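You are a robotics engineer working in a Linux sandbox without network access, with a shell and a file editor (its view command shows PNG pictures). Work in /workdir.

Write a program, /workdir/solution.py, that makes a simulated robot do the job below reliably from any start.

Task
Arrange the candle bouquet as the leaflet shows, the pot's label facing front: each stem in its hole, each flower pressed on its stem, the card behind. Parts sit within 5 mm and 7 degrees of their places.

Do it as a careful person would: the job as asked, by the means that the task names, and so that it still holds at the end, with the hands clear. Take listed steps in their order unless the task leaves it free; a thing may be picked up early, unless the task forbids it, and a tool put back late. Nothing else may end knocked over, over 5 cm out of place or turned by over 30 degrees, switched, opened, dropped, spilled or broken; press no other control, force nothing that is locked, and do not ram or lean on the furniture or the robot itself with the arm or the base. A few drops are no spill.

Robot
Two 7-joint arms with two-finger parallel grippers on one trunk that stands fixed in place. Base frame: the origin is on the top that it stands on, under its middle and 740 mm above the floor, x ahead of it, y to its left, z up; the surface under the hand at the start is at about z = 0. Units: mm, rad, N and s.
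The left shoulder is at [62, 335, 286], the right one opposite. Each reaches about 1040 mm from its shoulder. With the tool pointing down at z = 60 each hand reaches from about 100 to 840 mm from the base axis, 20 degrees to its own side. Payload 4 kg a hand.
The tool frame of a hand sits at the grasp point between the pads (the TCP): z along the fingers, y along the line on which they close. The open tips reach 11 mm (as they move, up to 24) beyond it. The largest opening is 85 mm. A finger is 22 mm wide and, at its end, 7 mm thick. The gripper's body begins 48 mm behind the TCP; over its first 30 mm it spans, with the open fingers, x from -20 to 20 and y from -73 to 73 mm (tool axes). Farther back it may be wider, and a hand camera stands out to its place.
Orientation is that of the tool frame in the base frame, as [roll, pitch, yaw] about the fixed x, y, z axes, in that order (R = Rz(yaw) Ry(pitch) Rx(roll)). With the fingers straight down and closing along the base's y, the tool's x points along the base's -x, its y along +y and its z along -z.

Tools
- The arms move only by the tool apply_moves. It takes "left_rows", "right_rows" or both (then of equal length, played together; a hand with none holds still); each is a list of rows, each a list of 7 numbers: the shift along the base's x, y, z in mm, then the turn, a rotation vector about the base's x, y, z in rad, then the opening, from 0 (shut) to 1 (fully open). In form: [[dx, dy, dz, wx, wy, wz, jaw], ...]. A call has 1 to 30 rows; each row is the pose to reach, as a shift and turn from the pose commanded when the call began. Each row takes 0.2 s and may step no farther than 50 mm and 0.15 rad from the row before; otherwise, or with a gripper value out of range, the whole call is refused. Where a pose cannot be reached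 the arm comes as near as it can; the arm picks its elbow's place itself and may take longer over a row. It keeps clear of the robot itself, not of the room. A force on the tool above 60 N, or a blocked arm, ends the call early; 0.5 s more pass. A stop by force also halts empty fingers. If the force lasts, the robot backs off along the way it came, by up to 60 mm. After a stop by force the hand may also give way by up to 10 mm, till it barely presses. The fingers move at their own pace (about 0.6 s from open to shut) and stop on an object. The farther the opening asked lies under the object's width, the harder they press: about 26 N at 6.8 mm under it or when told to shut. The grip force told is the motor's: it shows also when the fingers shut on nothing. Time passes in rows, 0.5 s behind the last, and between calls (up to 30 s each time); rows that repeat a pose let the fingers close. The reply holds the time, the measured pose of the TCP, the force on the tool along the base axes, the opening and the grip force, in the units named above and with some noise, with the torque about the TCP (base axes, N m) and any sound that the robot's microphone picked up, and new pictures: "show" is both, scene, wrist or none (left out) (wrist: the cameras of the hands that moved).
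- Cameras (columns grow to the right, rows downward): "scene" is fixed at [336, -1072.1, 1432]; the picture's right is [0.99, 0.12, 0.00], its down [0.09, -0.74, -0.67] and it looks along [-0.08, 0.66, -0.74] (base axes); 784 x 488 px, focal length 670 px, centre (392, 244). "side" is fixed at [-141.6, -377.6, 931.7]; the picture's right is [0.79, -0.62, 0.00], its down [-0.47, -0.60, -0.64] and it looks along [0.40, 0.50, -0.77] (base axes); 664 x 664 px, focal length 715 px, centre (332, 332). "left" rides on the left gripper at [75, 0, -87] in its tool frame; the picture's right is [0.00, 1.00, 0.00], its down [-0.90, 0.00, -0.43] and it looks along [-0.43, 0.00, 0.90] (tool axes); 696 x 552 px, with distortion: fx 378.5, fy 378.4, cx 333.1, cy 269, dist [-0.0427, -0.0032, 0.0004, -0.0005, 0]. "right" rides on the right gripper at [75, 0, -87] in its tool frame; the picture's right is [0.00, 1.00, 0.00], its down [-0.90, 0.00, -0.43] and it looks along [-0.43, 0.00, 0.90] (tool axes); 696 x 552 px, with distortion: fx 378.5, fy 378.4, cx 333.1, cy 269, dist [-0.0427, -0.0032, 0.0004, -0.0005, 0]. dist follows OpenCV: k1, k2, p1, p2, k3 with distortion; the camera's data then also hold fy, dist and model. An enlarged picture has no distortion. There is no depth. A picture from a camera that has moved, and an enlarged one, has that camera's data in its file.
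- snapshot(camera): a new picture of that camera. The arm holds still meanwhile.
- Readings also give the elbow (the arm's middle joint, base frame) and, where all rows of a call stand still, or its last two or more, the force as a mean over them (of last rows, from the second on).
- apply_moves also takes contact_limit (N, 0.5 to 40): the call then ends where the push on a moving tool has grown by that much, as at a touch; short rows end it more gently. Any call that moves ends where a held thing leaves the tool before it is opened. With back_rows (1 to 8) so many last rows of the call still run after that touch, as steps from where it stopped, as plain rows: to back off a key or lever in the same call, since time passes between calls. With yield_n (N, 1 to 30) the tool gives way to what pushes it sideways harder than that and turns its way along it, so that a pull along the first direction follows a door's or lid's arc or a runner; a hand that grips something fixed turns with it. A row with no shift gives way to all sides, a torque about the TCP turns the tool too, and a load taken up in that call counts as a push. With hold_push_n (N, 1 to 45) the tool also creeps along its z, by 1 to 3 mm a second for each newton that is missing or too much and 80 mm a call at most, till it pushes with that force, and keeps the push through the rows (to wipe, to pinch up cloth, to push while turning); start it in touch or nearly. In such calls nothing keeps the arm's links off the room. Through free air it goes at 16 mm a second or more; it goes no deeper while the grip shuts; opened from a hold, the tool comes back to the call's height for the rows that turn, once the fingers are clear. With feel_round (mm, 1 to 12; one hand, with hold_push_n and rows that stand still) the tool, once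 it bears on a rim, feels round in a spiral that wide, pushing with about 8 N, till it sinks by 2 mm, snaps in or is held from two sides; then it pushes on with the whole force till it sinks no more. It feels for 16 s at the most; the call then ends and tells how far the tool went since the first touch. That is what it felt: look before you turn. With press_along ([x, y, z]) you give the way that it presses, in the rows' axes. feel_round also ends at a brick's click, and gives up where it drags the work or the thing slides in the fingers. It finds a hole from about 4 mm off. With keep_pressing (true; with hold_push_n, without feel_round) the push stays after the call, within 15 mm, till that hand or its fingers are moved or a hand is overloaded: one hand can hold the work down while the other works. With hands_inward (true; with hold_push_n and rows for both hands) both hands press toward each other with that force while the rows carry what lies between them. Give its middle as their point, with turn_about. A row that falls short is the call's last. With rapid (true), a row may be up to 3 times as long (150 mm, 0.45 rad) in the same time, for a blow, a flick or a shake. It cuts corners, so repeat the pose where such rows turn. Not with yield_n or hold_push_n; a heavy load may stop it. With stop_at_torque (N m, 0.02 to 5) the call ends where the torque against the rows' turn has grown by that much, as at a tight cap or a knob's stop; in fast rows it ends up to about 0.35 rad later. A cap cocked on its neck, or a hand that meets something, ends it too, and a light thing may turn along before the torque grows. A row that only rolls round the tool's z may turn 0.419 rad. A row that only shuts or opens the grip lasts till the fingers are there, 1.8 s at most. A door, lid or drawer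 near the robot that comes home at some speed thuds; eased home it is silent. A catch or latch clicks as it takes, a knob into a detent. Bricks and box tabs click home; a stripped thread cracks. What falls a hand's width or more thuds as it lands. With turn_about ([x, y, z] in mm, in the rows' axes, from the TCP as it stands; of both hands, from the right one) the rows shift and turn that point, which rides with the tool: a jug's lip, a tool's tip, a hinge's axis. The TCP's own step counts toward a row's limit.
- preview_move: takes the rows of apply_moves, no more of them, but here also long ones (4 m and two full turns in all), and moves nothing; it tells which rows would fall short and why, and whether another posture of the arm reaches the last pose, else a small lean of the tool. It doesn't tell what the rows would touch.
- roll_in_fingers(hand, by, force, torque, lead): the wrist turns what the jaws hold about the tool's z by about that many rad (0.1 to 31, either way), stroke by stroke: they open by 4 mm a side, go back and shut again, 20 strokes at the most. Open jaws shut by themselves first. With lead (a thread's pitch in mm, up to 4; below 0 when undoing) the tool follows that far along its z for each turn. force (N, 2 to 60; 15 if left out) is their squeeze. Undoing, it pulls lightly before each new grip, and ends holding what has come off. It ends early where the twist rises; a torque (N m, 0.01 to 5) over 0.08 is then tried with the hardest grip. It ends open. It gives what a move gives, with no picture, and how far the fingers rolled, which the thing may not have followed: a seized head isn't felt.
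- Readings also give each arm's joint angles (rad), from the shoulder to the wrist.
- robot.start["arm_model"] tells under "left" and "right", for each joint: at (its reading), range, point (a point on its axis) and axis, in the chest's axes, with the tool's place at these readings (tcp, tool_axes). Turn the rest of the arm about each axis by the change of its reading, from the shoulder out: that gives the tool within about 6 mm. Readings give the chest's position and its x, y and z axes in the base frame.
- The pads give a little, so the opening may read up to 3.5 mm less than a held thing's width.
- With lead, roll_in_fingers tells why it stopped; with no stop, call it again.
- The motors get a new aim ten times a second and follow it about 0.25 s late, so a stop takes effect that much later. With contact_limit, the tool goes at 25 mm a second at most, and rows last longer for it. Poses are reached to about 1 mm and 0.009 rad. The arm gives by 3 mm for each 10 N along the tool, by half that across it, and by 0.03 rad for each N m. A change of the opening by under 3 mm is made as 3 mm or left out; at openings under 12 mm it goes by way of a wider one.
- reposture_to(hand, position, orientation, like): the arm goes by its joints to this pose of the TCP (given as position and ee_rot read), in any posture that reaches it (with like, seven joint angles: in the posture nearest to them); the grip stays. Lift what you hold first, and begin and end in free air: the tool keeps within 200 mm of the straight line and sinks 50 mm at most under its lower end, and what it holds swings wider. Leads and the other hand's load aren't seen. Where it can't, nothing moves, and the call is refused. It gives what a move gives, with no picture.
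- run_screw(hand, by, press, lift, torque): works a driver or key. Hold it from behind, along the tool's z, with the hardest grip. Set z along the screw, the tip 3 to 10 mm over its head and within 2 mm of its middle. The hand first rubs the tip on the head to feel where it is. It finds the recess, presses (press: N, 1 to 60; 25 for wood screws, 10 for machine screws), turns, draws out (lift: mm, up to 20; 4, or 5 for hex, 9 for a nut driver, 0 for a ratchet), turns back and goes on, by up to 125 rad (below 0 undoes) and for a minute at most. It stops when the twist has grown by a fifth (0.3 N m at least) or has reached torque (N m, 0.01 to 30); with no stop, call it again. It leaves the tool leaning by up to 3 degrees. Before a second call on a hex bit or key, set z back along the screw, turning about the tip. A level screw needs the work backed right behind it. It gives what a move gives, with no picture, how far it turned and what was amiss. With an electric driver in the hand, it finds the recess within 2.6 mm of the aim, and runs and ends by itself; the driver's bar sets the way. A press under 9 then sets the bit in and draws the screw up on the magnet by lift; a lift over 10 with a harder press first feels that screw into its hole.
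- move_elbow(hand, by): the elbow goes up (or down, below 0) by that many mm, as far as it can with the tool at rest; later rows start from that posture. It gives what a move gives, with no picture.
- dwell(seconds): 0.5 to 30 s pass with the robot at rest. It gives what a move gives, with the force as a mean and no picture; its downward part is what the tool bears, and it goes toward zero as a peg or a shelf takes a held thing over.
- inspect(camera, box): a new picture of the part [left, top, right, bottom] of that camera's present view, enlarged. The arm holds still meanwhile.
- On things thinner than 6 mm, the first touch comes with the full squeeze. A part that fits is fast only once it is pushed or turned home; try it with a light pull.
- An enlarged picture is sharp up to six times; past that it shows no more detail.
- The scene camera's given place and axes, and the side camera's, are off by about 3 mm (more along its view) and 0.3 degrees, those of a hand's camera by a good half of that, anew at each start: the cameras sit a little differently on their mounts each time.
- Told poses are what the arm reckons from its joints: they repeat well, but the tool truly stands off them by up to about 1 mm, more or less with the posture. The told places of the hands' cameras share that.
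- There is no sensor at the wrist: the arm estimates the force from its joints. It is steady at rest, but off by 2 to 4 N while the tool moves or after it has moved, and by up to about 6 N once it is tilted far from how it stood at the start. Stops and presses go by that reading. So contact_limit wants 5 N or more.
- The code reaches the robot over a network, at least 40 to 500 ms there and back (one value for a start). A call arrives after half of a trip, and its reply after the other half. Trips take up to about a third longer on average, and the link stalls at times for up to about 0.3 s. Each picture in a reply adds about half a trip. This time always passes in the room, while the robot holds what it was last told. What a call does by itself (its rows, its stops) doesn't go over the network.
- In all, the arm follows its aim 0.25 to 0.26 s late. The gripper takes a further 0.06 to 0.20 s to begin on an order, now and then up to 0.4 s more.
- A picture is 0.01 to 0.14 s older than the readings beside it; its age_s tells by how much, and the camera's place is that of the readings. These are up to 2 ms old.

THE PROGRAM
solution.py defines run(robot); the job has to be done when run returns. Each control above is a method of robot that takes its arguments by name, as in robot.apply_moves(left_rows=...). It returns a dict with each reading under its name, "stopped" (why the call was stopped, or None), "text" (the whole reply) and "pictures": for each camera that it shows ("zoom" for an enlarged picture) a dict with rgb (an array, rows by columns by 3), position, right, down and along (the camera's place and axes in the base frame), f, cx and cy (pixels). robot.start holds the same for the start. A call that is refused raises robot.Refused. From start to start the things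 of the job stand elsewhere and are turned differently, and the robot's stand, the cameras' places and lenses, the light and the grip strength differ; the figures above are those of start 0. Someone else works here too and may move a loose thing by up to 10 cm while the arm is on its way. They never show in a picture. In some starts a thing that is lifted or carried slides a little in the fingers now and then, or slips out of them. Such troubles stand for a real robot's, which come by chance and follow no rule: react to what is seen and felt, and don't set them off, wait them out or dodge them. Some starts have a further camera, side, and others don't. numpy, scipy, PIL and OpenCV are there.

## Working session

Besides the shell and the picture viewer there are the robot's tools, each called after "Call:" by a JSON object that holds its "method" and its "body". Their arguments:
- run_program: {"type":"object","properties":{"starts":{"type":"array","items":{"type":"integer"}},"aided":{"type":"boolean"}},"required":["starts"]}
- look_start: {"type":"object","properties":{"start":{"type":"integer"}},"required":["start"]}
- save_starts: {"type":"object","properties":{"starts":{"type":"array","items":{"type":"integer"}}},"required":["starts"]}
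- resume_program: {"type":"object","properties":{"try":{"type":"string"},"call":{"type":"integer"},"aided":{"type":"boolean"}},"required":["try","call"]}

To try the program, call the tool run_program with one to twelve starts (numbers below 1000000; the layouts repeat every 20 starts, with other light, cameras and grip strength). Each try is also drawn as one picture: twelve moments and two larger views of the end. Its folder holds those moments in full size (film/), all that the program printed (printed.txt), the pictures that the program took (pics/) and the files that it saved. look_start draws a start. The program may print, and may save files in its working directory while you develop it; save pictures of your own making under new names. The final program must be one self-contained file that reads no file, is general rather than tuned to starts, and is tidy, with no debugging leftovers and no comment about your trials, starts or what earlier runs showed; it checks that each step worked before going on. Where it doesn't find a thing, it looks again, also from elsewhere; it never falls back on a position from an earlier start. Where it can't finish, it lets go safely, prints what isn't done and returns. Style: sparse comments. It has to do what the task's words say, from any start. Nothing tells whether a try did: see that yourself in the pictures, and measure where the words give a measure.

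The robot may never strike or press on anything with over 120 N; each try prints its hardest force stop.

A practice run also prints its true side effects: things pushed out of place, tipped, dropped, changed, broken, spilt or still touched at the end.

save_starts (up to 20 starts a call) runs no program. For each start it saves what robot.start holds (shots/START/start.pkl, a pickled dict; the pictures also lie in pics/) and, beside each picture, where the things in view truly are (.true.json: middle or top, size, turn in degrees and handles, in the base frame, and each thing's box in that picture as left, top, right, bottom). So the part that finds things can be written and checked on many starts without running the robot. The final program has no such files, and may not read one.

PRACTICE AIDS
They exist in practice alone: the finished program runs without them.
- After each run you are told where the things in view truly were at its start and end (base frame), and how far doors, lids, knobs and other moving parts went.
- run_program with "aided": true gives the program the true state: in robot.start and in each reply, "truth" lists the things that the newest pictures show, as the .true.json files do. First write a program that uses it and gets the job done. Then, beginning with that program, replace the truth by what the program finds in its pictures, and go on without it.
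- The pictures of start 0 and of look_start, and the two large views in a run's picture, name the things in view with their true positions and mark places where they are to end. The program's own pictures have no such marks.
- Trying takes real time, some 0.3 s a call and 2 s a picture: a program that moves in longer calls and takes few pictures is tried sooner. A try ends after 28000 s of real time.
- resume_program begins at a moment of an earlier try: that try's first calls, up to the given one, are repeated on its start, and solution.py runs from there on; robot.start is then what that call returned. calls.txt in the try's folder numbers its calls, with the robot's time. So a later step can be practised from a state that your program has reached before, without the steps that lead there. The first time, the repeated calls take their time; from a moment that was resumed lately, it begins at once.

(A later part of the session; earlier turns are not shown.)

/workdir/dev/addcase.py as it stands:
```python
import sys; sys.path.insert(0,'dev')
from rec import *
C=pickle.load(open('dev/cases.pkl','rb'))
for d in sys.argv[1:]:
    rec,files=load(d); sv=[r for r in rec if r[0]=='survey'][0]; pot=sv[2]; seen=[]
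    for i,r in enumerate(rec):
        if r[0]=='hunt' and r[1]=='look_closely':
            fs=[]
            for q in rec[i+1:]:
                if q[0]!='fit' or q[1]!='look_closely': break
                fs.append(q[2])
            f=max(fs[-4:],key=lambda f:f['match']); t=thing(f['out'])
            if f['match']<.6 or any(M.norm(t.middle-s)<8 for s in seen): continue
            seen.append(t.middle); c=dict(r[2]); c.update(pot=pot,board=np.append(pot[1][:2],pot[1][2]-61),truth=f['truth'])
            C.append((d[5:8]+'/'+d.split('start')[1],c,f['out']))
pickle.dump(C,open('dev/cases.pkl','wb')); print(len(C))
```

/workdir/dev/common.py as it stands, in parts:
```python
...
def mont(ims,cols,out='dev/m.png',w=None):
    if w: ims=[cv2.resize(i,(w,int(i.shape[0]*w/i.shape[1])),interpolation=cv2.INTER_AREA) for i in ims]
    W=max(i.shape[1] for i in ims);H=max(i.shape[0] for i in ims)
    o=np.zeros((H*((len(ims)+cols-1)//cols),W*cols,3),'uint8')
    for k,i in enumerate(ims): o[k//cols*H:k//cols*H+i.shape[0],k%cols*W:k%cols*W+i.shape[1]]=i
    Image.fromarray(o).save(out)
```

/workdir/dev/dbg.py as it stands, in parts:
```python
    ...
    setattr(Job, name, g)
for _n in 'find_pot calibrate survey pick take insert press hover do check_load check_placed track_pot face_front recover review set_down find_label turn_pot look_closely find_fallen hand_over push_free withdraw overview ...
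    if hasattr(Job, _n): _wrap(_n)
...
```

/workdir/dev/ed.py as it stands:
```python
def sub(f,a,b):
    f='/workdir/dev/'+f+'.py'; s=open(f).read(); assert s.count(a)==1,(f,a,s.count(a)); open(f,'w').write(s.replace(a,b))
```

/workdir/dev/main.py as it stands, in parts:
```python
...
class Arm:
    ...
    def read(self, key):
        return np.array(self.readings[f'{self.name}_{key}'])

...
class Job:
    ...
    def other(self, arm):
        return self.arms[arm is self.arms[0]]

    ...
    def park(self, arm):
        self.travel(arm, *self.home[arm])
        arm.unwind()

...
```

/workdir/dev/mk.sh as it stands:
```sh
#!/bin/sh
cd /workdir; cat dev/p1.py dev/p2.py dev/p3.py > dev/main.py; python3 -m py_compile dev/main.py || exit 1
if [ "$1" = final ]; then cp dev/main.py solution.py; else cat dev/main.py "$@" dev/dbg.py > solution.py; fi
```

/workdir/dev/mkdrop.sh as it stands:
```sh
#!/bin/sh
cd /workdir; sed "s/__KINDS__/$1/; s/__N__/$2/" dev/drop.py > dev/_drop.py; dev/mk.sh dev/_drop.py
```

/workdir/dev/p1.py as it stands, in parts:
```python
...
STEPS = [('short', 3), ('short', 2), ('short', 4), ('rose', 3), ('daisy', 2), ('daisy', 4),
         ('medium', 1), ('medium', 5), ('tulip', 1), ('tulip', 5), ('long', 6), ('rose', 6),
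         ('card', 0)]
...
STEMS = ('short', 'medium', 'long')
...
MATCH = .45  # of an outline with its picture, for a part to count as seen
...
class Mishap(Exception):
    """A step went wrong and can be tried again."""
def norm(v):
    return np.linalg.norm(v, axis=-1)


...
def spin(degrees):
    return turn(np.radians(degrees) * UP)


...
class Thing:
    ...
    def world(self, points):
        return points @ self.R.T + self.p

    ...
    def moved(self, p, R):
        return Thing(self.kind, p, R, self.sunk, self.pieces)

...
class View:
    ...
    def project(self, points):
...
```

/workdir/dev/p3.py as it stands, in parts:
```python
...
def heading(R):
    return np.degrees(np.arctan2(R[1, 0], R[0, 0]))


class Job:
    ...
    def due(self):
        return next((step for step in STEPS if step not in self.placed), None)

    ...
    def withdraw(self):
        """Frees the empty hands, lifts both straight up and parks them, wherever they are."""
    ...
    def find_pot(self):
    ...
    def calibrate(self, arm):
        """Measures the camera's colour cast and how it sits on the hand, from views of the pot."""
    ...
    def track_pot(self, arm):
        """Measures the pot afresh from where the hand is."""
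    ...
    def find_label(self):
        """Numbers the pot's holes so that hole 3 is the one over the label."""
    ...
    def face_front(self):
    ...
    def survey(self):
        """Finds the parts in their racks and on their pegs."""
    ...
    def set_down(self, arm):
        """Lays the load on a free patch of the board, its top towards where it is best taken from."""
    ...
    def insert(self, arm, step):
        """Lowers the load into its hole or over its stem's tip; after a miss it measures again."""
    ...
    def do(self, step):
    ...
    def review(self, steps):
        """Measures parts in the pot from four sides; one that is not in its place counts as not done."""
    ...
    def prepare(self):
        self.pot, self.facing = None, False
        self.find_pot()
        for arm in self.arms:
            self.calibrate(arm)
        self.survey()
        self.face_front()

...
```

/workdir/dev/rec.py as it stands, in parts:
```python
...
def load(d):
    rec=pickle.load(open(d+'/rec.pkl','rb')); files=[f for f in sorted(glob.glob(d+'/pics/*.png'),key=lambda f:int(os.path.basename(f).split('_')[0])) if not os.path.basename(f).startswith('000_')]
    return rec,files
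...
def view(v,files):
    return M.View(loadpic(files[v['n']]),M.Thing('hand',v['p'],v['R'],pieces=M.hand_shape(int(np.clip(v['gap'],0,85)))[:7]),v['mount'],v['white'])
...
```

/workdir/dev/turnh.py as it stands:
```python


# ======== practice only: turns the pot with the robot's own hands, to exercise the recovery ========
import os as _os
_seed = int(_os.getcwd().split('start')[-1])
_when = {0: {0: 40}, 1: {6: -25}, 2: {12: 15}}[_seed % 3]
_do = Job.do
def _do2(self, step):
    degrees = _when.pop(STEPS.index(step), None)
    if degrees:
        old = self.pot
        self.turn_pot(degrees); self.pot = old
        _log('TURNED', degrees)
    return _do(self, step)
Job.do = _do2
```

```bash
cd /workdir; python3 - <<'EOF'
import sys; sys.path.insert(0,'dev')
from ed import sub
sub('p3','''self.pot, self.facing, self.loose, self.placed = None, False, [], {}''','''self.pot, self.numbered, self.loose, self.placed = None, False, [], {}''')
sub('p3','''            if pot:
                self.facing = self.facing and norm(pot.p - self.pot.p) < 6 and abs(heading(pot.R)) < 4
                self.pot = pot
''','''            if pot:
                if self.pot:  # the holes look the same every 60 degrees
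                    pot = pot.moved(pot.p, spin(60 * round(heading(pot.R.T @ self.pot.R) / 60)) @ pot.R)
                self.pot, self.numbered = pot, self.numbered and self.unmoved(pot)
''')
sub('p3','''    def spot_pot(self, views):''','''    def unmoved(self, pot):
        return norm(pot.p - self.pot.p) < 8 and abs(heading(self.pot.R.T @ pot.R)) < 4

    def spot_pot(self, views):''')
sub('p3','''        if not pot or norm(pot.p - self.pot.p) > 20:
''','''        if not pot or not self.unmoved(pot):
''')
sub('p3','''                    self.pot = pot
                    self.track_pot(arm)
                    return
''','''                    self.pot = pot
                    self.track_pot(arm)
                    self.numbered = True
                    return
''')
sub('p3','''        for _ in range(8):
            if not self.facing:
                self.find_label()
                self.facing = abs(heading(self.pot.R)) < 4
            if self.facing:
                return
''','''        """Makes sure where the label is and, once the hands are empty, that it faces the robot."""
        for _ in range(8):
            if not self.numbered:
                self.find_label()
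            if abs(heading(self.pot.R)) < 4 or any(arm.load for arm in self.arms):
                return
''')
sub('p3','''        self.pot = self.pot.moved(self.pot.p, spin(degrees) @ self.pot.R)
        self.withdraw()
''','''        self.pot, self.numbered = self.pot.moved(self.pot.p, spin(degrees) @ self.pot.R), False
        self.withdraw()
''')
sub('p3','''        if match < MATCH or abs(heading(pot.R)) > 5:
''','''        if match < MATCH or not self.unmoved(pot):
''')
sub('p3','''        self.pot, self.facing = None, False
        self.find_pot()
        for arm in self.arms:
            self.calibrate(arm)
        self.survey()
        self.face_front()
''','''        self.pot, self.numbered = None, False
        self.find_pot()
        for arm in self.arms:
            self.calibrate(arm)
        self.survey()
''')
sub('p3','''                self.set_down(arm)
        self.face_front()
''','''                self.set_down(arm)
''')
sub('p3','''            self.prepare()
        while self.due():
''','''            self.prepare()
        self.face_front()
        while self.due():
''')
sub('p3','''            self.do(self.due())
        self.review([step for step in STEPS if step[0] not in STEMS])
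''','''            self.do(self.due())
            self.face_front()
        self.review([step for step in STEPS if step[0] not in STEMS])
        if abs(heading(self.pot.R)) > 5:
            raise Mishap('the label does not face front')
''')
EOF
grep -n "facing" dev/p3.py; sed -i "s/'find_pot calibrate survey pick take insert press hover do check_load check_placed track_pot face_front /'find_pot calibrate survey pick take draw_out insert press hover do check_load check_placed track_pot /" dev/dbg.py
sed -i 's/_when = .*/_when = {0: {0: 40}, 1: {6: -25}, 2: {9: 62}}[_seed % 3]/' dev/turnh.py
dev/mk.sh dev/turnh.py; grep -h -A12 'turn_pot' runs/027_start32/log.txt | cut -c1-150 | tail -16
```

```text
 742.0 withdraw []
 745.0     . l 10 [348.3 -71.1 275.9] F [-0.8 -1.6  0.1] g 40.4 0.0 q [ 1.2  0.3  0.5  1.8 -0.5  0.9 -2.1] 
--
 854.6 turn_pot []
 854.6 withdraw []
 859.0     . r 3 [ 215.7 -155.   265.3] F [-0.9  0.2  0. ] g 85.2 0.0 q [ 1.4 -0.2  0.   2.2  0.4  1.1  1.3] 
 864.1     . r 20 [ 365.  -415.5  362.1] F [ 0.3 -1.   1.9] g 85.2 0.1 q [0.6 0.  0.8 1.7 0.  1.5 0.9] 
 866.2     . r 6 [ 409.6 -493.5  390.7] F [-1.   0.9  1.3] g 85.2 0.1 q [ 0.4  0.2  1.1  1.4 -0.2  1.6  0.7] 
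 871.0     . l 16 [356.9 -61.2 116.8] F [-0.7 -1.   1.7] g 39.6 0.1 q [ 0.9  0.5  0.3  2.  -0.9  0.5 -1.6] 
 872.2     . l 1 [356.6 -62.9  78.1] F [-0.8 -0.9  1.1] g 39.6 0.0 q [ 0.9  0.6  0.1  2.  -1.1  0.4 -1.4] 
 877.3     . r 15 [ 374.1 -265.4  118.9] F [ 1.1 -1.8  1.1] g 40.4 0.1 q [ 0.6  0.6  1.1  2.2 -1.   1.2 -0.3] 
 878.4     . r 1 [ 373.2 -265.8   78. ] F [ 0.6 -1.5  2.7] g 40.4 0.2 q [ 0.5  0.7  1.   2.2 -1.1  1.2 -0.2] 
 885.4     . l 30 [375.1 -71.3  77.3] F [-4.2 11.3  4. ] g 41.2 1.7 q [ 0.8  0.6  0.2  1.9 -0.9  0.6 -1.4] 
 886.7     . l 1 [376.8 -65.5  78.3] F [-0.8 -0.3 -0.4] g 40.0 0.1 q [ 0.8  0.6  0.2  1.9 -1.   0.5 -1.3] 
 888.6     . r 1 [ 353.8 -262.5   77.1] F [ 2.2 -0.1  0.9] g 40.4 0.1 q [ 0.5  0.7  1.   2.4 -1.2  1.1 -0.2] 
 888.6 withdraw []
```

Call:
{"method": "run_program", "body": {"starts": [30,31,32], "aided": true}}

```text
start 30: the program ran to its end; ended at 851 s after 440 calls; force stops 0; side effects: none; picture: runs/028_start30/film.png
truly, at the start (base frame, mm): long stem middle [438.0, 120.0, 78.0], turned -90.0 degrees; medium stem middle [339.0, 121.0, 63.0], turned -90.0 degrees; medium stem middle [389.0, 121.0, 63.0], turned -90.0 degrees; short stem middle [240.0, 120.0, 48.0], turned -90.0 degrees; short stem middle [190.0, 120.0, 48.0], turned -90.0 degrees; short stem middle [290.0, 120.0, 48.0], turned -90.0 degrees; card pick middle [317.0, 229.0, 98.0], turned -90.0 degrees; wax rose middle [315.0, -370.0, 49.0], turned -90.0 degrees; wax tulip middle [410.0, -370.0, 51.0], turned -90.0 degrees; wax tulip middle [220.0, -275.0, 51.0], turned -90.0 degrees; wax daisy middle [220.0, -370.0, 45.0], turned -90.0 degrees; wax rose middle [410.0, -275.0, 49.0], turned -90.0 degrees; wax daisy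 middle [315.0, -275.0, 45.0], turned -90.0 degrees; bouquet leaflet middle [585.0, -70.0, 133.0], turned -90.0 degrees; flower pot middle [315.0, -70.0, 44.0], turned -90.0 degrees; pale work board middle [315.0, -70.0, 19.0], turned -90.0 degrees
truly, at the end (base frame, mm): long stem middle [314.0, -59.0, 103.0], turned -86.0 degrees; medium stem middle [343.0, -12.0, 88.0], turned -78.0 degrees; medium stem middle [343.0, -109.0, 88.0], turned -86.0 degrees; short stem middle [259.0, -60.0, 73.0], turned -79.0 degrees; short stem middle [288.0, -109.0, 73.0], turned -100.0 degrees; short stem middle [287.0, -11.0, 73.0], turned -92.0 degrees; card pick middle [370.0, -59.0, 123.0], turned -91.0 degrees; wax rose middle [311.0, -59.0, 182.0], turned -88.0 degrees; wax tulip middle [340.0, -109.0, 154.0], turned -85.0 degrees; wax tulip middle [341.0, -13.0, 154.0], turned -101.0 degrees; wax daisy middle [289.0, -110.0, 118.0], turned -90.0 degrees; wax rose middle [258.0, -61.0, 122.0], turned -97.0 degrees; wax daisy middle [287.0, -9.0, 118.0], turned -91.0 degrees
[204 track_pot] short stem at hole 3: the pot is not where it was
[483 hover] daisy at hole 2: the arm was stopped on its way
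The bouquet is arranged.
t 851.1 pics 99 cpu 141 MB 410

start 31: the program ran to its end; ended at 754 s after 386 calls; force stops 0; side effects: none; picture: runs/028_start31/film.png
truly, at the start (base frame, mm): long stem middle [488.0, 170.0, 78.0], turned -90.0 degrees; medium stem middle [389.0, 171.0, 63.0], turned -90.0 degrees; medium stem middle [439.0, 171.0, 63.0], turned -90.0 degrees; short stem middle [290.0, 170.0, 48.0], turned -90.0 degrees; short stem middle [240.0, 170.0, 48.0], turned -90.0 degrees; short stem middle [340.0, 170.0, 48.0], turned -90.0 degrees; card pick middle [367.0, 278.0, 98.0], turned -90.0 degrees; wax rose middle [365.0, -320.0, 49.0], turned -90.0 degrees; wax tulip middle [460.0, -320.0, 51.0], turned -90.0 degrees; wax tulip middle [270.0, -225.0, 51.0], turned -90.0 degrees; wax daisy middle [270.0, -320.0, 45.0], turned -90.0 degrees; wax rose middle [460.0, -225.0, 49.0], turned -90.0 degrees; wax daisy middle [365.0, -225.0, 45.0], turned -90.0 degrees; flower pot middle [365.0, -20.0, 44.0], turned -90.0 degrees; pale work board middle [365.0, -20.0, 19.0], turned -90.0 degrees; bouquet leaflet middle [635.0, -20.0, 133.0], turned -90.0 degrees
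truly, at the end (base frame, mm): long stem middle [367.0, -10.0, 103.0], turned -89.0 degrees; medium stem middle [391.0, 40.0, 88.0], turned -88.0 degrees; medium stem middle [396.0, -58.0, 88.0], turned -87.0 degrees; short stem middle [309.0, -13.0, 73.0], turned -87.0 degrees; short stem middle [339.0, -60.0, 73.0], turned -82.0 degrees; short stem middle [335.0, 36.0, 73.0], turned -81.0 degrees; card pick middle [422.0, -10.0, 123.0], turned -88.0 degrees; wax rose middle [368.0, -10.0, 182.0], turned -90.0 degrees; wax tulip middle [397.0, -57.0, 154.0], turned -77.0 degrees; wax tulip middle [389.0, 41.0, 154.0], turned -80.0 degrees; wax daisy middle [338.0, -60.0, 118.0], turned -87.0 degrees; wax rose middle [307.0, -13.0, 122.0], turned -85.0 degrees; wax daisy middle [334.0, 35.0, 118.0], turned -86.0 degrees
[401 track_pot] medium stem at hole 1: the pot is not where it was
The bouquet is arranged.
t 753.9 pics 92 cpu 133 MB 419

start 32: the program ran to its end; ended at 819 s after 353 calls; force stops 0; side effects: none; picture: runs/028_start32/film.png
truly, at the start (base frame, mm): long stem middle [488.0, 20.0, 78.0], turned -90.0 degrees; medium stem middle [389.0, 21.0, 63.0], turned -90.0 degrees; medium stem middle [439.0, 21.0, 63.0], turned -90.0 degrees; short stem middle [290.0, 20.0, 48.0], turned -90.0 degrees; short stem middle [240.0, 20.0, 48.0], turned -90.0 degrees; short stem middle [340.0, 20.0, 48.0], turned -90.0 degrees; card pick middle [367.0, 129.0, 98.0], turned -90.0 degrees; wax rose middle [365.0, -470.0, 49.0], turned -90.0 degrees; wax tulip middle [460.0, -470.0, 51.0], turned -90.0 degrees; wax tulip middle [270.0, -375.0, 51.0], turned -90.0 degrees; wax daisy middle [270.0, -470.0, 45.0], turned -90.0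 degrees; wax rose middle [460.0, -375.0, 49.0], turned -90.0 degrees; wax daisy middle [365.0, -375.0, 45.0], turned -90.0 degrees; bouquet leaflet middle [635.0, -170.0, 133.0], turned -90.0 degrees; flower pot middle [365.0, -170.0, 44.0], turned -90.0 degrees; pale work board middle [365.0, -170.0, 19.0], turned -90.0 degrees
truly, at the end (base frame, mm): long stem middle [367.0, -170.0, 103.0], turned -87.0 degrees; medium stem middle [392.0, -122.0, 88.0], turned -87.0 degrees; medium stem middle [392.0, -219.0, 88.0], turned -119.0 degrees; short stem middle [309.0, -170.0, 73.0], turned -74.0 degrees; short stem middle [337.0, -219.0, 73.0], turned -115.0 degrees; short stem middle [338.0, -121.0, 73.0], turned -75.0 degrees; card pick middle [421.0, -168.0, 123.0], turned -89.0 degrees; wax rose middle [370.0, -170.0, 182.0], turned -99.0 degrees; wax tulip middle [391.0, -221.0, 154.0], turned -101.0 degrees; wax tulip middle [390.0, -123.0, 154.0], turned -98.0 degrees; wax daisy middle [336.0, -220.0, 118.0], turned -98.0 degrees; wax rose middle [307.0, -170.0, 122.0], turned -92.0 degrees; wax daisy middle [339.0, -121.0, 118.0], turned -90.0 degrees
[570 turn_pot] tulip at hole 5: there is no room to turn the pot
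The bouquet is arranged.
t 818.3 pics 86 cpu 136 MB 418
```

```bash
cd /workdir; awk '$1>462 && $1<505' runs/028_start30/log.txt | cut -c1-210; grep -c 'stopped on its way' runs/0[12]*/log.txt | grep -v ':0'
```

```text
 464.1     . r 13 [ 314.4 -275.4  117.1] F [-0.5  1.7  0.9] g 61.1 0.0 q [ 2.7 -0.9  1.9  2.1  0.8  1.4 -0.5] 
 464.1   fit take daisy pic [52] moved [-0.5  0.2 -0. ] tilt 0.3 match 82 err [-1.3  0.   1. ] 0 0.2s
 465.4     . r 1 [ 313.9 -275.    96.7] F [0.8 0.3 2.5] g 61.1 0.1 q [ 2.7 -0.9  1.9  2.1  0.9  1.3 -0.5] 
 467.6     . r 8 [ 313.5 -275.2   58.1] F [ 0.7 -0.2  2.2] g 61.1 0.0 q [ 2.7 -1.   2.   2.2  1.   1.2 -0.6] 
 469.0     . r 3 [ 313.5 -275.1   58.1] F [ 0.7 -0.2  2.3] g 46.5 0.1 q [ 2.7 -1.   2.   2.2  1.   1.2 -0.6] 
 470.4     . r 3 [ 313.5 -275.1   58.2] F [ 1.2 -0.5  1.9] g 42.8 4.5 q [ 2.7 -1.   2.   2.2  1.   1.2 -0.6] 
 471.9     . r 3 [ 313.5 -275.1   58.3] F [ 1.  -0.6  2. ] g 42.5 13.2 q [ 2.7 -1.   2.   2.2  1.   1.2 -0.6] 
 473.1     . r 3 [ 313.5 -275.1   58.2] F [ 1.1 -0.6  1.7] g 42.8 6.3 q [ 2.7 -1.   2.   2.2  1.   1.2 -0.6] 
 474.5     . r 3 [ 313.5 -275.1   58.3] F [ 1.  -0.6  2. ] g 42.5 14.4 q [ 2.7 -1.   2.   2.2  1.   1.2 -0.6] 
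 475.7     . r 3 [ 313.6 -275.1   58.2] F [ 1.  -0.4  1.6] g 42.5 8.5 q [ 2.7 -1.   2.   2.2  1.   1.2 -0.6] 
 477.2     . r 3 [ 313.6 -275.1   58.3] F [ 1.  -0.5  1.9] g 42.5 18.8 q [ 2.7 -1.   2.   2.2  1.   1.2 -0.6] 
 477.2 insert ['right', ('daisy', 2)]
 478.6     . r 4 [ 313.9 -275.7   94.7] F [-0.3  2.1 -2.6] g 42.5 18.9 q [ 2.7 -0.9  1.9  2.1  0.9  1.3 -0.5] 
 478.6 hover ['right', ('daisy', 2)]
 480.7     . r 4 [ 314.1 -275.   194.5] F [ 0.4 -1.4 -2.3] g 42.5 19.5 q [ 2.6 -0.7  1.7  2.   0.7  1.5 -0.4] 
 482.8     . r 9 [ 299.1 -116.2  194.3] F [-1.4 -1.1 -0.7] g 42.5 19.6 q [ 3.1 -1.   1.6  1.8  0.7  1.7 -0.8] ['right hand out of reach, approached as far as the arm can: row 6 (row ']
 482.8 MISHAP in hover the arm was stopped on its way
 482.8 withdraw []
 484.6     . r 5 [ 298.7 -116.1  284.4] F [ 0.4  0.5 -1.6] g 42.5 19.1 q [ 3.  -0.9  1.5  1.6  0.6  1.8 -0.8] 
 487.4     . r 10 [ 360.8 -391.   390.5] F [ 0.1  1.3 -2.4] g 42.5 19.0 q [ 1.8 -0.7  1.1  1.6  0.6  1.8 -0.7] 
 492.5     . r 0 [ 360.6 -390.8  390.7] F [-1.3  1.4  0.1] g 42.5 19.4 q [ 0.2 -0.   0.4  1.6  0.   1.6  0.2] 
 492.5 recover []
 492.5 find_pot []
 494.6     . l 3 [399.3 142.1 390.6] F [-1.5 -0.3  0.8] g 26.7 0.0 q [ 0.8  0.2  0.3  1.4 -0.1  1.6 -0.4] 
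 496.1     . l 1 [399.7 140.5 390.4] F [-1.2 -0.5  0.3] g 26.7 0.0 q [ 0.8  0.2  0.3  1.4 -0.1  1.6 -0.4] 
 498.1     . r 5 [ 400.5 -260.1  389.4] F [-1.4 -0.5  0.6] g 42.5 19.3 q [ 0.4  0.1  0.2  1.5 -0.   1.6 -0.2] 
 498.1 do [('daisy', 2)]
 498.1 insert ['right', ('daisy', 2)]
 500.2     . r 3 [ 401.3 -260.5  425. ] F [ 0.1  1.1 -2.2] g 42.5 18.9 q [ 0.4  0.1  0.2  1.4 -0.   1.7 -0.2] 
 500.2 hover ['right', ('daisy', 2)]
 501.8     . l 4 [360.6 270.2 390.9] F [ 0.  -1.2 -1. ] g 26.7 0.0 q [ 0.6 -0.   0.4  1.6  0.   1.6 -0.2] 
 504.9     . r 12 [287.6 -11.5 166.7] F [ 0.4 -0.6  0.5] g 42.5 19.3 q [ 0.8  0.6 -0.2  1.5  0.1  1.4 -0.2] 
 504.9   fit check_load daisy pic [55] moved [ 1.4 -0.2  0.1] tilt 1.4 match 91 err [0.4 0.  1.3] 3 0.2s
 504.9   fit track_pot pot pic [56] moved [-0.8  0.5  0.5] tilt 0.0 match 100 err [-0.8  0.5 30.1] 0 0.3s
 504.9   fit check_placed short pic [57] moved [-0.1 -0.2 -0.1] tilt 0.3 match 62 err [-0.5 -0.1  1. ] 0 0.2s
runs/015_start22/log.txt:3
runs/017_start28/log.txt:3
runs/017_start29/log.txt:1
runs/018_start0/log.txt:1
runs/018_start2/log.txt:4
runs/018_start3/log.txt:3
runs/023_start42/log.txt:1
runs/024_start47/log.txt:1
runs/028_start30/log.txt:1
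```

```bash
cd /workdir; python3 - <<'EOF'
import sys; sys.path.insert(0,'dev')
from ed import sub
sub('p2','''    def hand(self, pose=None, gap=None):''','''    @property
    def wound(self):
        """Whether a turning joint has wound towards its limit."""
        return abs(self.read('joint angles')[[0, 2, 4]]).max() > 1.7

    def hand(self, pose=None, gap=None):''')
sub('p2','''        """In free air: takes up the ordinary posture if a turning joint has wound towards its limit."""
        if abs(self.read('joint angles')[[0, 2, 4]]).max() > 1.7:
''','''        """In free air: takes up the ordinary posture again."""
        if self.wound:
''')
sub('p3','''        self.park(self.other(arm))

''','''        self.park(self.other(arm))
        if arm.wound:
            self.park(arm)

''')
EOF
dev/mkdrop.sh "('short','medium','long')" 1
```

```text
(no output)
```

Call:
{"method": "run_program", "body": {"starts": [54,55,56,57,58,59], "aided": true}}

```text
start 54: the program ran to its end; ended at 963 s after 399 calls; force stops 0; side effects: none; picture: runs/029_start54/film.png
truly, at the start (base frame, mm): long stem middle [438.0, 120.0, 78.0], turned -90.0 degrees; medium stem middle [339.0, 121.0, 63.0], turned -90.0 degrees; medium stem middle [389.0, 121.0, 63.0], turned -90.0 degrees; short stem middle [240.0, 120.0, 48.0], turned -90.0 degrees; short stem middle [190.0, 120.0, 48.0], turned -90.0 degrees; short stem middle [290.0, 120.0, 48.0], turned -90.0 degrees; card pick middle [317.0, 228.0, 98.0], turned -90.0 degrees; wax rose middle [315.0, -370.0, 49.0], turned -90.0 degrees; wax tulip middle [410.0, -370.0, 51.0], turned -90.0 degrees; wax tulip middle [220.0, -275.0, 51.0], turned -90.0 degrees; wax daisy middle [220.0, -370.0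, 45.0], turned -90.0 degrees; wax rose middle [410.0, -275.0, 49.0], turned -90.0 degrees; wax daisy middle [315.0, -275.0, 45.0], turned -90.0 degrees; bouquet leaflet middle [585.0, -70.0, 133.0], turned -90.0 degrees; flower pot middle [315.0, -70.0, 44.0], turned -90.0 degrees; pale work board middle [315.0, -70.0, 19.0], turned -90.0 degrees
truly, at the end (base frame, mm): long stem middle [313.0, -70.0, 103.0], turned -92.0 degrees; medium stem middle [342.0, -21.0, 88.0], turned -92.0 degrees; medium stem middle [342.0, -118.0, 88.0], turned -93.0 degrees; short stem middle [259.0, -71.0, 73.0], turned -99.0 degrees; short stem middle [287.0, -119.0, 73.0], turned -99.0 degrees; short stem middle [287.0, -21.0, 73.0], turned -58.0 degrees; card pick middle [369.0, -71.0, 123.0], turned -90.0 degrees; wax rose middle [311.0, -69.0, 182.0], turned -93.0 degrees; wax tulip middle [340.0, -117.0, 154.0], turned -92.0 degrees; wax tulip middle [339.0, -21.0, 154.0], turned -101.0 degrees; wax daisy middle [289.0, -120.0, 118.0], turned -91.0 degrees; wax rose middle [261.0, -72.0, 122.0], turned -88.0 degrees; wax daisy middle [288.0, -20.0, 118.0], turned -90.0 degrees
DROP ('short', 2) 0.54 [245 hover] short stem at hole 2: it slipped out of the fingers
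The bouquet is arranged.
t 962.5 pics 95 cpu 193 MB 414

start 55: the program ran to its end; ended at 809 s after 395 calls; force stops 0; side effects: none; picture: runs/029_start55/film.png
truly, at the start (base frame, mm): long stem middle [438.0, 120.0, 78.0], turned -90.0 degrees; medium stem middle [339.0, 121.0, 63.0], turned -90.0 degrees; medium stem middle [389.0, 121.0, 63.0], turned -90.0 degrees; short stem middle [240.0, 120.0, 48.0], turned -90.0 degrees; short stem middle [190.0, 120.0, 48.0], turned -90.0 degrees; short stem middle [290.0, 120.0, 48.0], turned -90.0 degrees; card pick middle [317.0, 228.0, 98.0], turned -90.0 degrees; wax rose middle [315.0, -370.0, 49.0], turned -90.0 degrees; wax tulip middle [410.0, -370.0, 51.0], turned -90.0 degrees; wax tulip middle [220.0, -275.0, 51.0], turned -90.0 degrees; wax daisy middle [220.0, -370.0, 45.0], turned -90.0 degrees; wax rose middle [410.0, -275.0, 49.0], turned -90.0 degrees; wax daisy middle [315.0, -275.0, 45.0], turned -90.0 degrees; bouquet leaflet middle [585.0, -70.0, 133.0], turned -90.0 degrees; flower pot middle [315.0, -70.0, 44.0], turned -90.0 degrees; pale work board middle [315.0, -70.0, 19.0], turned -90.0 degrees
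truly, at the end (base frame, mm): long stem middle [316.0, -70.0, 103.0], turned 38.0 degrees; medium stem middle [342.0, -21.0, 88.0], turned -89.0 degrees; medium stem middle [342.0, -119.0, 88.0], turned -93.0 degrees; short stem middle [258.0, -70.0, 73.0], turned -90.0 degrees; short stem middle [287.0, -119.0, 73.0], turned -101.0 degrees; short stem middle [287.0, -22.0, 73.0], turned -74.0 degrees; card pick middle [373.0, -70.0, 123.0], turned -90.0 degrees; wax rose middle [318.0, -71.0, 182.0], turned -89.0 degrees; wax tulip middle [340.0, -119.0, 154.0], turned -81.0 degrees; wax tulip middle [340.0, -21.0, 154.0], turned -102.0 degrees; wax daisy middle [288.0, -119.0, 118.0], turned -89.0 degrees; wax rose middle [257.0, -70.0, 122.0], turned -91.0 degrees; wax daisy middle [289.0, -22.0, 118.0], turned -89.0 degrees
DROP ('long', 6) 0.88 [476 hover] long stem at hole 6: it slipped out of the fingers
The bouquet is arranged.
t 809.0 pics 96 cpu 202 MB 415

start 56: the program ran to its end; ended at 889 s after 397 calls; force stops 0; side effects: none; picture: runs/029_start56/film.png
truly, at the start (base frame, mm): long stem middle [438.0, 120.0, 78.0], turned -90.0 degrees; medium stem middle [339.0, 121.0, 63.0], turned -90.0 degrees; medium stem middle [389.0, 121.0, 63.0], turned -90.0 degrees; short stem middle [240.0, 120.0, 48.0], turned -90.0 degrees; short stem middle [190.0, 120.0, 48.0], turned -90.0 degrees; short stem middle [290.0, 120.0, 48.0], turned -90.0 degrees; card pick middle [317.0, 228.0, 98.0], turned -90.0 degrees; wax rose middle [315.0, -370.0, 49.0], turned -90.0 degrees; wax tulip middle [410.0, -370.0, 51.0], turned -90.0 degrees; wax tulip middle [220.0, -275.0, 51.0], turned -90.0 degrees; wax daisy middle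 [220.0, -370.0, 45.0], turned -90.0 degrees; wax rose middle [410.0, -275.0, 49.0], turned -90.0 degrees; wax daisy middle [315.0, -275.0, 45.0], turned -90.0 degrees; bouquet leaflet middle [585.0, -70.0, 133.0], turned -90.0 degrees; flower pot middle [315.0, -70.0, 44.0], turned -90.0 degrees; pale work board middle [315.0, -70.0, 19.0], turned -90.0 degrees
truly, at the end (base frame, mm): long stem middle [316.0, -70.0, 103.0], turned -87.0 degrees; medium stem middle [342.0, -21.0, 88.0], turned -98.0 degrees; medium stem middle [342.0, -118.0, 88.0], turned -99.0 degrees; short stem middle [258.0, -70.0, 73.0], turned -87.0 degrees; short stem middle [288.0, -119.0, 73.0], turned -48.0 degrees; short stem middle [288.0, -22.0, 73.0], turned -93.0 degrees; card pick middle [371.0, -68.0, 123.0], turned -90.0 degrees; wax rose middle [317.0, -69.0, 182.0], turned -90.0 degrees; wax tulip middle [340.0, -117.0, 154.0], turned -106.0 degrees; wax tulip middle [340.0, -20.0, 154.0], turned -81.0 degrees; wax daisy middle [289.0, -119.0, 118.0], turned -89.0 degrees; wax rose middle [257.0, -71.0, 122.0], turned -93.0 degrees; wax daisy middle [289.0, -23.0, 118.0], turned -88.0 degrees
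DROP ('short', 4) 0.07 [284 hover] short stem at hole 4: it slipped out of the fingers
The bouquet is arranged.
t 889.0 pics 95 cpu 187 MB 416

start 57: the program ran to its end; ended at 1255 s after 426 calls; force stops 0; side effects: none; picture: runs/029_start57/film.png
truly, at the start (base frame, mm): long stem middle [438.0, 120.0, 78.0], turned -90.0 degrees; medium stem middle [339.0, 121.0, 63.0], turned -90.0 degrees; medium stem middle [389.0, 121.0, 63.0], turned -90.0 degrees; short stem middle [240.0, 120.0, 48.0], turned -90.0 degrees; short stem middle [190.0, 120.0, 48.0], turned -90.0 degrees; short stem middle [290.0, 120.0, 48.0], turned -90.0 degrees; card pick middle [317.0, 228.0, 98.0], turned -90.0 degrees; wax rose middle [315.0, -370.0, 49.0], turned -90.0 degrees; wax tulip middle [410.0, -370.0, 51.0], turned -90.0 degrees; wax tulip middle [220.0, -275.0, 51.0], turned -90.0 degrees; wax daisy middle [220.0, -370.0, 45.0], turned -90.0 degrees; wax rose middle [410.0, -275.0, 49.0], turned -90.0 degrees; wax daisy middle [315.0, -275.0, 45.0], turned -90.0 degrees; bouquet leaflet middle [585.0, -70.0, 133.0], turned -90.0 degrees; flower pot middle [315.0, -70.0, 44.0], turned -90.0 degrees; pale work board middle [315.0, -70.0, 19.0], turned -90.0 degrees
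truly, at the end (base frame, mm): long stem middle [438.0, 120.0, 78.0], turned -90.0 degrees; medium stem middle [339.0, 121.0, 63.0], turned -90.0 degrees; medium stem middle [389.0, 121.0, 63.0], turned -90.0 degrees; short stem middle [268.0, 194.0, 16.0], turned -96.0 degrees; short stem middle [287.0, -22.0, 73.0], turned -83.0 degrees; short stem middle [259.0, -70.0, 73.0], turned -88.0 degrees; card pick middle [318.0, 228.0, 98.0], turned -90.0 degrees; wax rose middle [315.0, -370.0, 49.0], turned -90.0 degrees; wax tulip middle [410.0, -370.0, 51.0], turned -90.0 degrees; wax tulip middle [220.0, -275.0, 51.0], turned -90.0 degrees; wax daisy middle [220.0, -370.0, 45.0], turned -90.0 degrees; wax rose middle [410.0, -275.0, 49.0], turned -90.0 degrees; wax daisy middle [315.0, -275.0, 45.0], turned -90.0 degrees
DROP ('short', 3) 0.49 [179 hover] short stem at hole 3: it slipped out of the fingers
[391 push_free] short stem at hole 4: it cannot be reached
[486 push_free] short stem at hole 4: it cannot be reached
[599 push_free] short stem at hole 4: it cannot be reached
[724 push_free] short stem at hole 4: it cannot be reached
[848 push_free] short stem at hole 4: it cannot be reached
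[975 push_free] short stem at hole 4: it cannot be reached
[1105 push_free] short stem at hole 4: it cannot be reached
[1229 push_free] short stem at hole 4: it cannot be reached
Not done: short stem at hole 4, rose at hole 3, daisy at hole 2, daisy at hole 4, medium stem at hole 1, medium stem at hole 5, tulip at hole 1, tulip at hole 5, long stem at hole 6, rose at hole 6, card at hole 0
t 1254.6 pics 125 cpu 482 MB 412

start 58: the program ran to its end; ended at 1412 s after 422 calls; force stops 0; side effects: none; picture: runs/029_start58/film.png
truly, at the start (base frame, mm): long stem middle [438.0, 120.0, 78.0], turned -90.0 degrees; medium stem middle [339.0, 121.0, 63.0], turned -90.0 degrees; medium stem middle [389.0, 121.0, 63.0], turned -90.0 degrees; short stem middle [240.0, 120.0, 48.0], turned -90.0 degrees; short stem middle [190.0, 120.0, 48.0], turned -90.0 degrees; short stem middle [290.0, 120.0, 48.0], turned -90.0 degrees; card pick middle [317.0, 228.0, 98.0], turned -90.0 degrees; wax rose middle [315.0, -370.0, 49.0], turned -90.0 degrees; wax tulip middle [410.0, -370.0, 51.0], turned -90.0 degrees; wax tulip middle [220.0, -275.0, 51.0], turned -90.0 degrees; wax daisy middle [220.0, -370.0, 45.0], turned -90.0 degrees; wax rose middle [410.0, -275.0, 49.0], turned -90.0 degrees; wax daisy middle [315.0, -275.0, 45.0], turned -90.0 degrees; bouquet leaflet middle [585.0, -70.0, 133.0], turned -90.0 degrees; flower pot middle [315.0, -70.0, 44.0], turned -90.0 degrees; pale work board middle [315.0, -70.0, 19.0], turned -90.0 degrees
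truly, at the end (base frame, mm): long stem middle [438.0, 120.0, 78.0], turned -90.0 degrees; medium stem middle [339.0, 121.0, 63.0], turned -90.0 degrees; medium stem middle [389.0, 121.0, 63.0], turned -90.0 degrees; short stem middle [259.0, -70.0, 73.0], turned -89.0 degrees; short stem middle [287.0, -21.0, 73.0], turned -94.0 degrees; short stem middle [326.0, 177.0, 16.0], turned -54.0 degrees; card pick middle [318.0, 229.0, 98.0], turned -90.0 degrees; wax rose middle [315.0, -370.0, 49.0], turned -90.0 degrees; wax tulip middle [410.0, -370.0, 51.0], turned -90.0 degrees; wax tulip middle [220.0, -275.0, 51.0], turned -90.0 degrees; wax daisy middle [220.0, -370.0, 45.0], turned -90.0 degrees; wax rose middle [410.0, -275.0, 49.0], turned -90.0 degrees; wax daisy middle [315.0, -275.0, 45.0], turned -90.0 degrees
[243 hover] short stem at hole 2: it slipped out of the fingers
[429 push_free] short stem at hole 4: it cannot be reached
[575 push_free] short stem at hole 4: it cannot be reached
[722 push_free] short stem at hole 4: it cannot be reached
[829 push_free] short stem at hole 4: it cannot be reached
[977 push_free] short stem at hole 4: it cannot be reached
[1112 push_free] short stem at hole 4: it cannot be reached
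[1251 push_free] short stem at hole 4: it cannot be reached
[1387 push_free] short stem at hole 4: it cannot be reached
Not done: short stem at hole 4, rose at hole 3, daisy at hole 2, daisy at hole 4, medium stem at hole 1, medium stem at hole 5, tulip at hole 1, tulip at hole 5, long stem at hole 6, rose at hole 6, card at hole 0
t 1412.2 pics 125 cpu 467 MB 413

start 59: the program ran to its end; ended at 1318 s after 543 calls; force stops 0; side effects: none; picture: runs/029_start59/film.png
truly, at the start (base frame, mm): long stem middle [438.0, 120.0, 78.0], turned -90.0 degrees; medium stem middle [339.0, 121.0, 63.0], turned -90.0 degrees; medium stem middle [389.0, 121.0, 63.0], turned -90.0 degrees; short stem middle [240.0, 120.0, 48.0], turned -90.0 degrees; short stem middle [190.0, 120.0, 48.0], turned -90.0 degrees; short stem middle [290.0, 120.0, 48.0], turned -90.0 degrees; card pick middle [317.0, 228.0, 98.0], turned -90.0 degrees; wax rose middle [315.0, -370.0, 49.0], turned -90.0 degrees; wax tulip middle [410.0, -370.0, 51.0], turned -90.0 degrees; wax tulip middle [220.0, -275.0, 51.0], turned -90.0 degrees; wax daisy middle [220.0, -370.0, 45.0], turned -90.0 degrees; wax rose middle [410.0, -275.0, 49.0], turned -90.0 degrees; wax daisy middle [315.0, -275.0, 45.0], turned -90.0 degrees; flower pot middle [315.0, -70.0, 44.0], turned -90.0 degrees; bouquet leaflet middle [585.0, -70.0, 133.0], turned -90.0 degrees; pale work board middle [315.0, -70.0, 19.0], turned -90.0 degrees
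truly, at the end (base frame, mm): long stem middle [316.0, -70.0, 103.0], turned -100.0 degrees; medium stem middle [342.0, -22.0, 88.0], turned -90.0 degrees; medium stem middle [342.0, -119.0, 88.0], turned 59.0 degrees; short stem middle [258.0, -70.0, 73.0], turned -66.0 degrees; short stem middle [287.0, -118.0, 73.0], turned -109.0 degrees; short stem middle [287.0, -22.0, 73.0], turned -105.0 degrees; card pick middle [372.0, -68.0, 123.0], turned -90.0 degrees; wax rose middle [319.0, -69.0, 182.0], turned -89.0 degrees; wax tulip middle [339.0, -119.0, 154.0], turned -101.0 degrees; wax tulip middle [339.0, -21.0, 154.0], turned -99.0 degrees; wax daisy middle [289.0, -118.0, 118.0], turned -91.0 degrees; wax rose middle [257.0, -69.0, 122.0], turned -91.0 degrees; wax daisy middle [288.0, -24.0, 118.0], turned -88.0 degrees
DROP ('medium', 5) 0.83 [409 hover] medium stem at hole 5: it slipped out of the fingers
[562 pick] medium stem at hole 5: it had to be pushed free
[738 hover] medium stem at hole 5: it has to be taken another way
[876 pick] medium stem at hole 5: it had to be pushed free
The bouquet is arranged.
t 1317.8 pics 134 cpu 334 MB 408
```

```bash
cd /workdir; awk '$1>236 && $1<244' runs/029_start58/log.txt | cut -c1-200; python3 dev/addcase.py runs/029_start5[4-9] runs/027_start31; cat > dev/lc.py <<'EOF'
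import sys; sys.path.insert(0,'dev')
from rec import *
ims=[]
for d in sys.argv[1:]:
    rec,files=load(d); h=[r[2] for r in rec if r[0]=='hunt' and r[1]=='look_closely'][0]
    for v in h['views'][:2]:
        V=view(v,files); im=(255*(V.picture['rgb']/255.)**.8).astype('uint8').copy()
        for t in map(thing,h['things']):
            if t.kind in('rack','peg'):
                cv2.polylines(im,[cv2.convexHull(V.project(t.world(t.pieces[0].points)).round().astype(np.int32))],True,(255,0,0),1)
        ims.append(im)
mont(ims,2,w=600)
EOF
OMP_NUM_THREADS=1 python3 dev/lc.py runs/029_start57 runs/029_start58
```

```text
 237.0     . l 4 [289.2 118.7 115.6] F [-0.5  0.3 -0.9] g 6.7 40.2 q [-1.7 -0.9 -1.8  2.  -0.8  1.4  0.5] 
 237.0 hover ['left', ('short', 2)]
 238.6     . l 2 [288.3 119.  155.4] F [-0.8 -1.1 -1.6] g 6.7 40.3 q [-1.7 -0.8 -1.7  1.9 -0.7  1.4  0.5] 
 241.2     . l 9 [359.3 260.9 390.1] F [-1.  -0.4 -2.8] g 6.7 40.3 q [-1.7 -0.4 -1.3  1.6 -0.4  1.7  0.4] 
 243.3     . l 12 [339.7 153.8 306. ] F [-0.4  0.   0.3] g 0.0 33.1 q [-1.6 -0.6 -1.4  1.7 -0.6  1.6  0.3] ['heard: thud', 'stopped in row 5 (left hand): the held thing left the tool; the comman']
 243.3 MISHAP in hover it slipped out of the fingers
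 243.3 withdraw []
67
```

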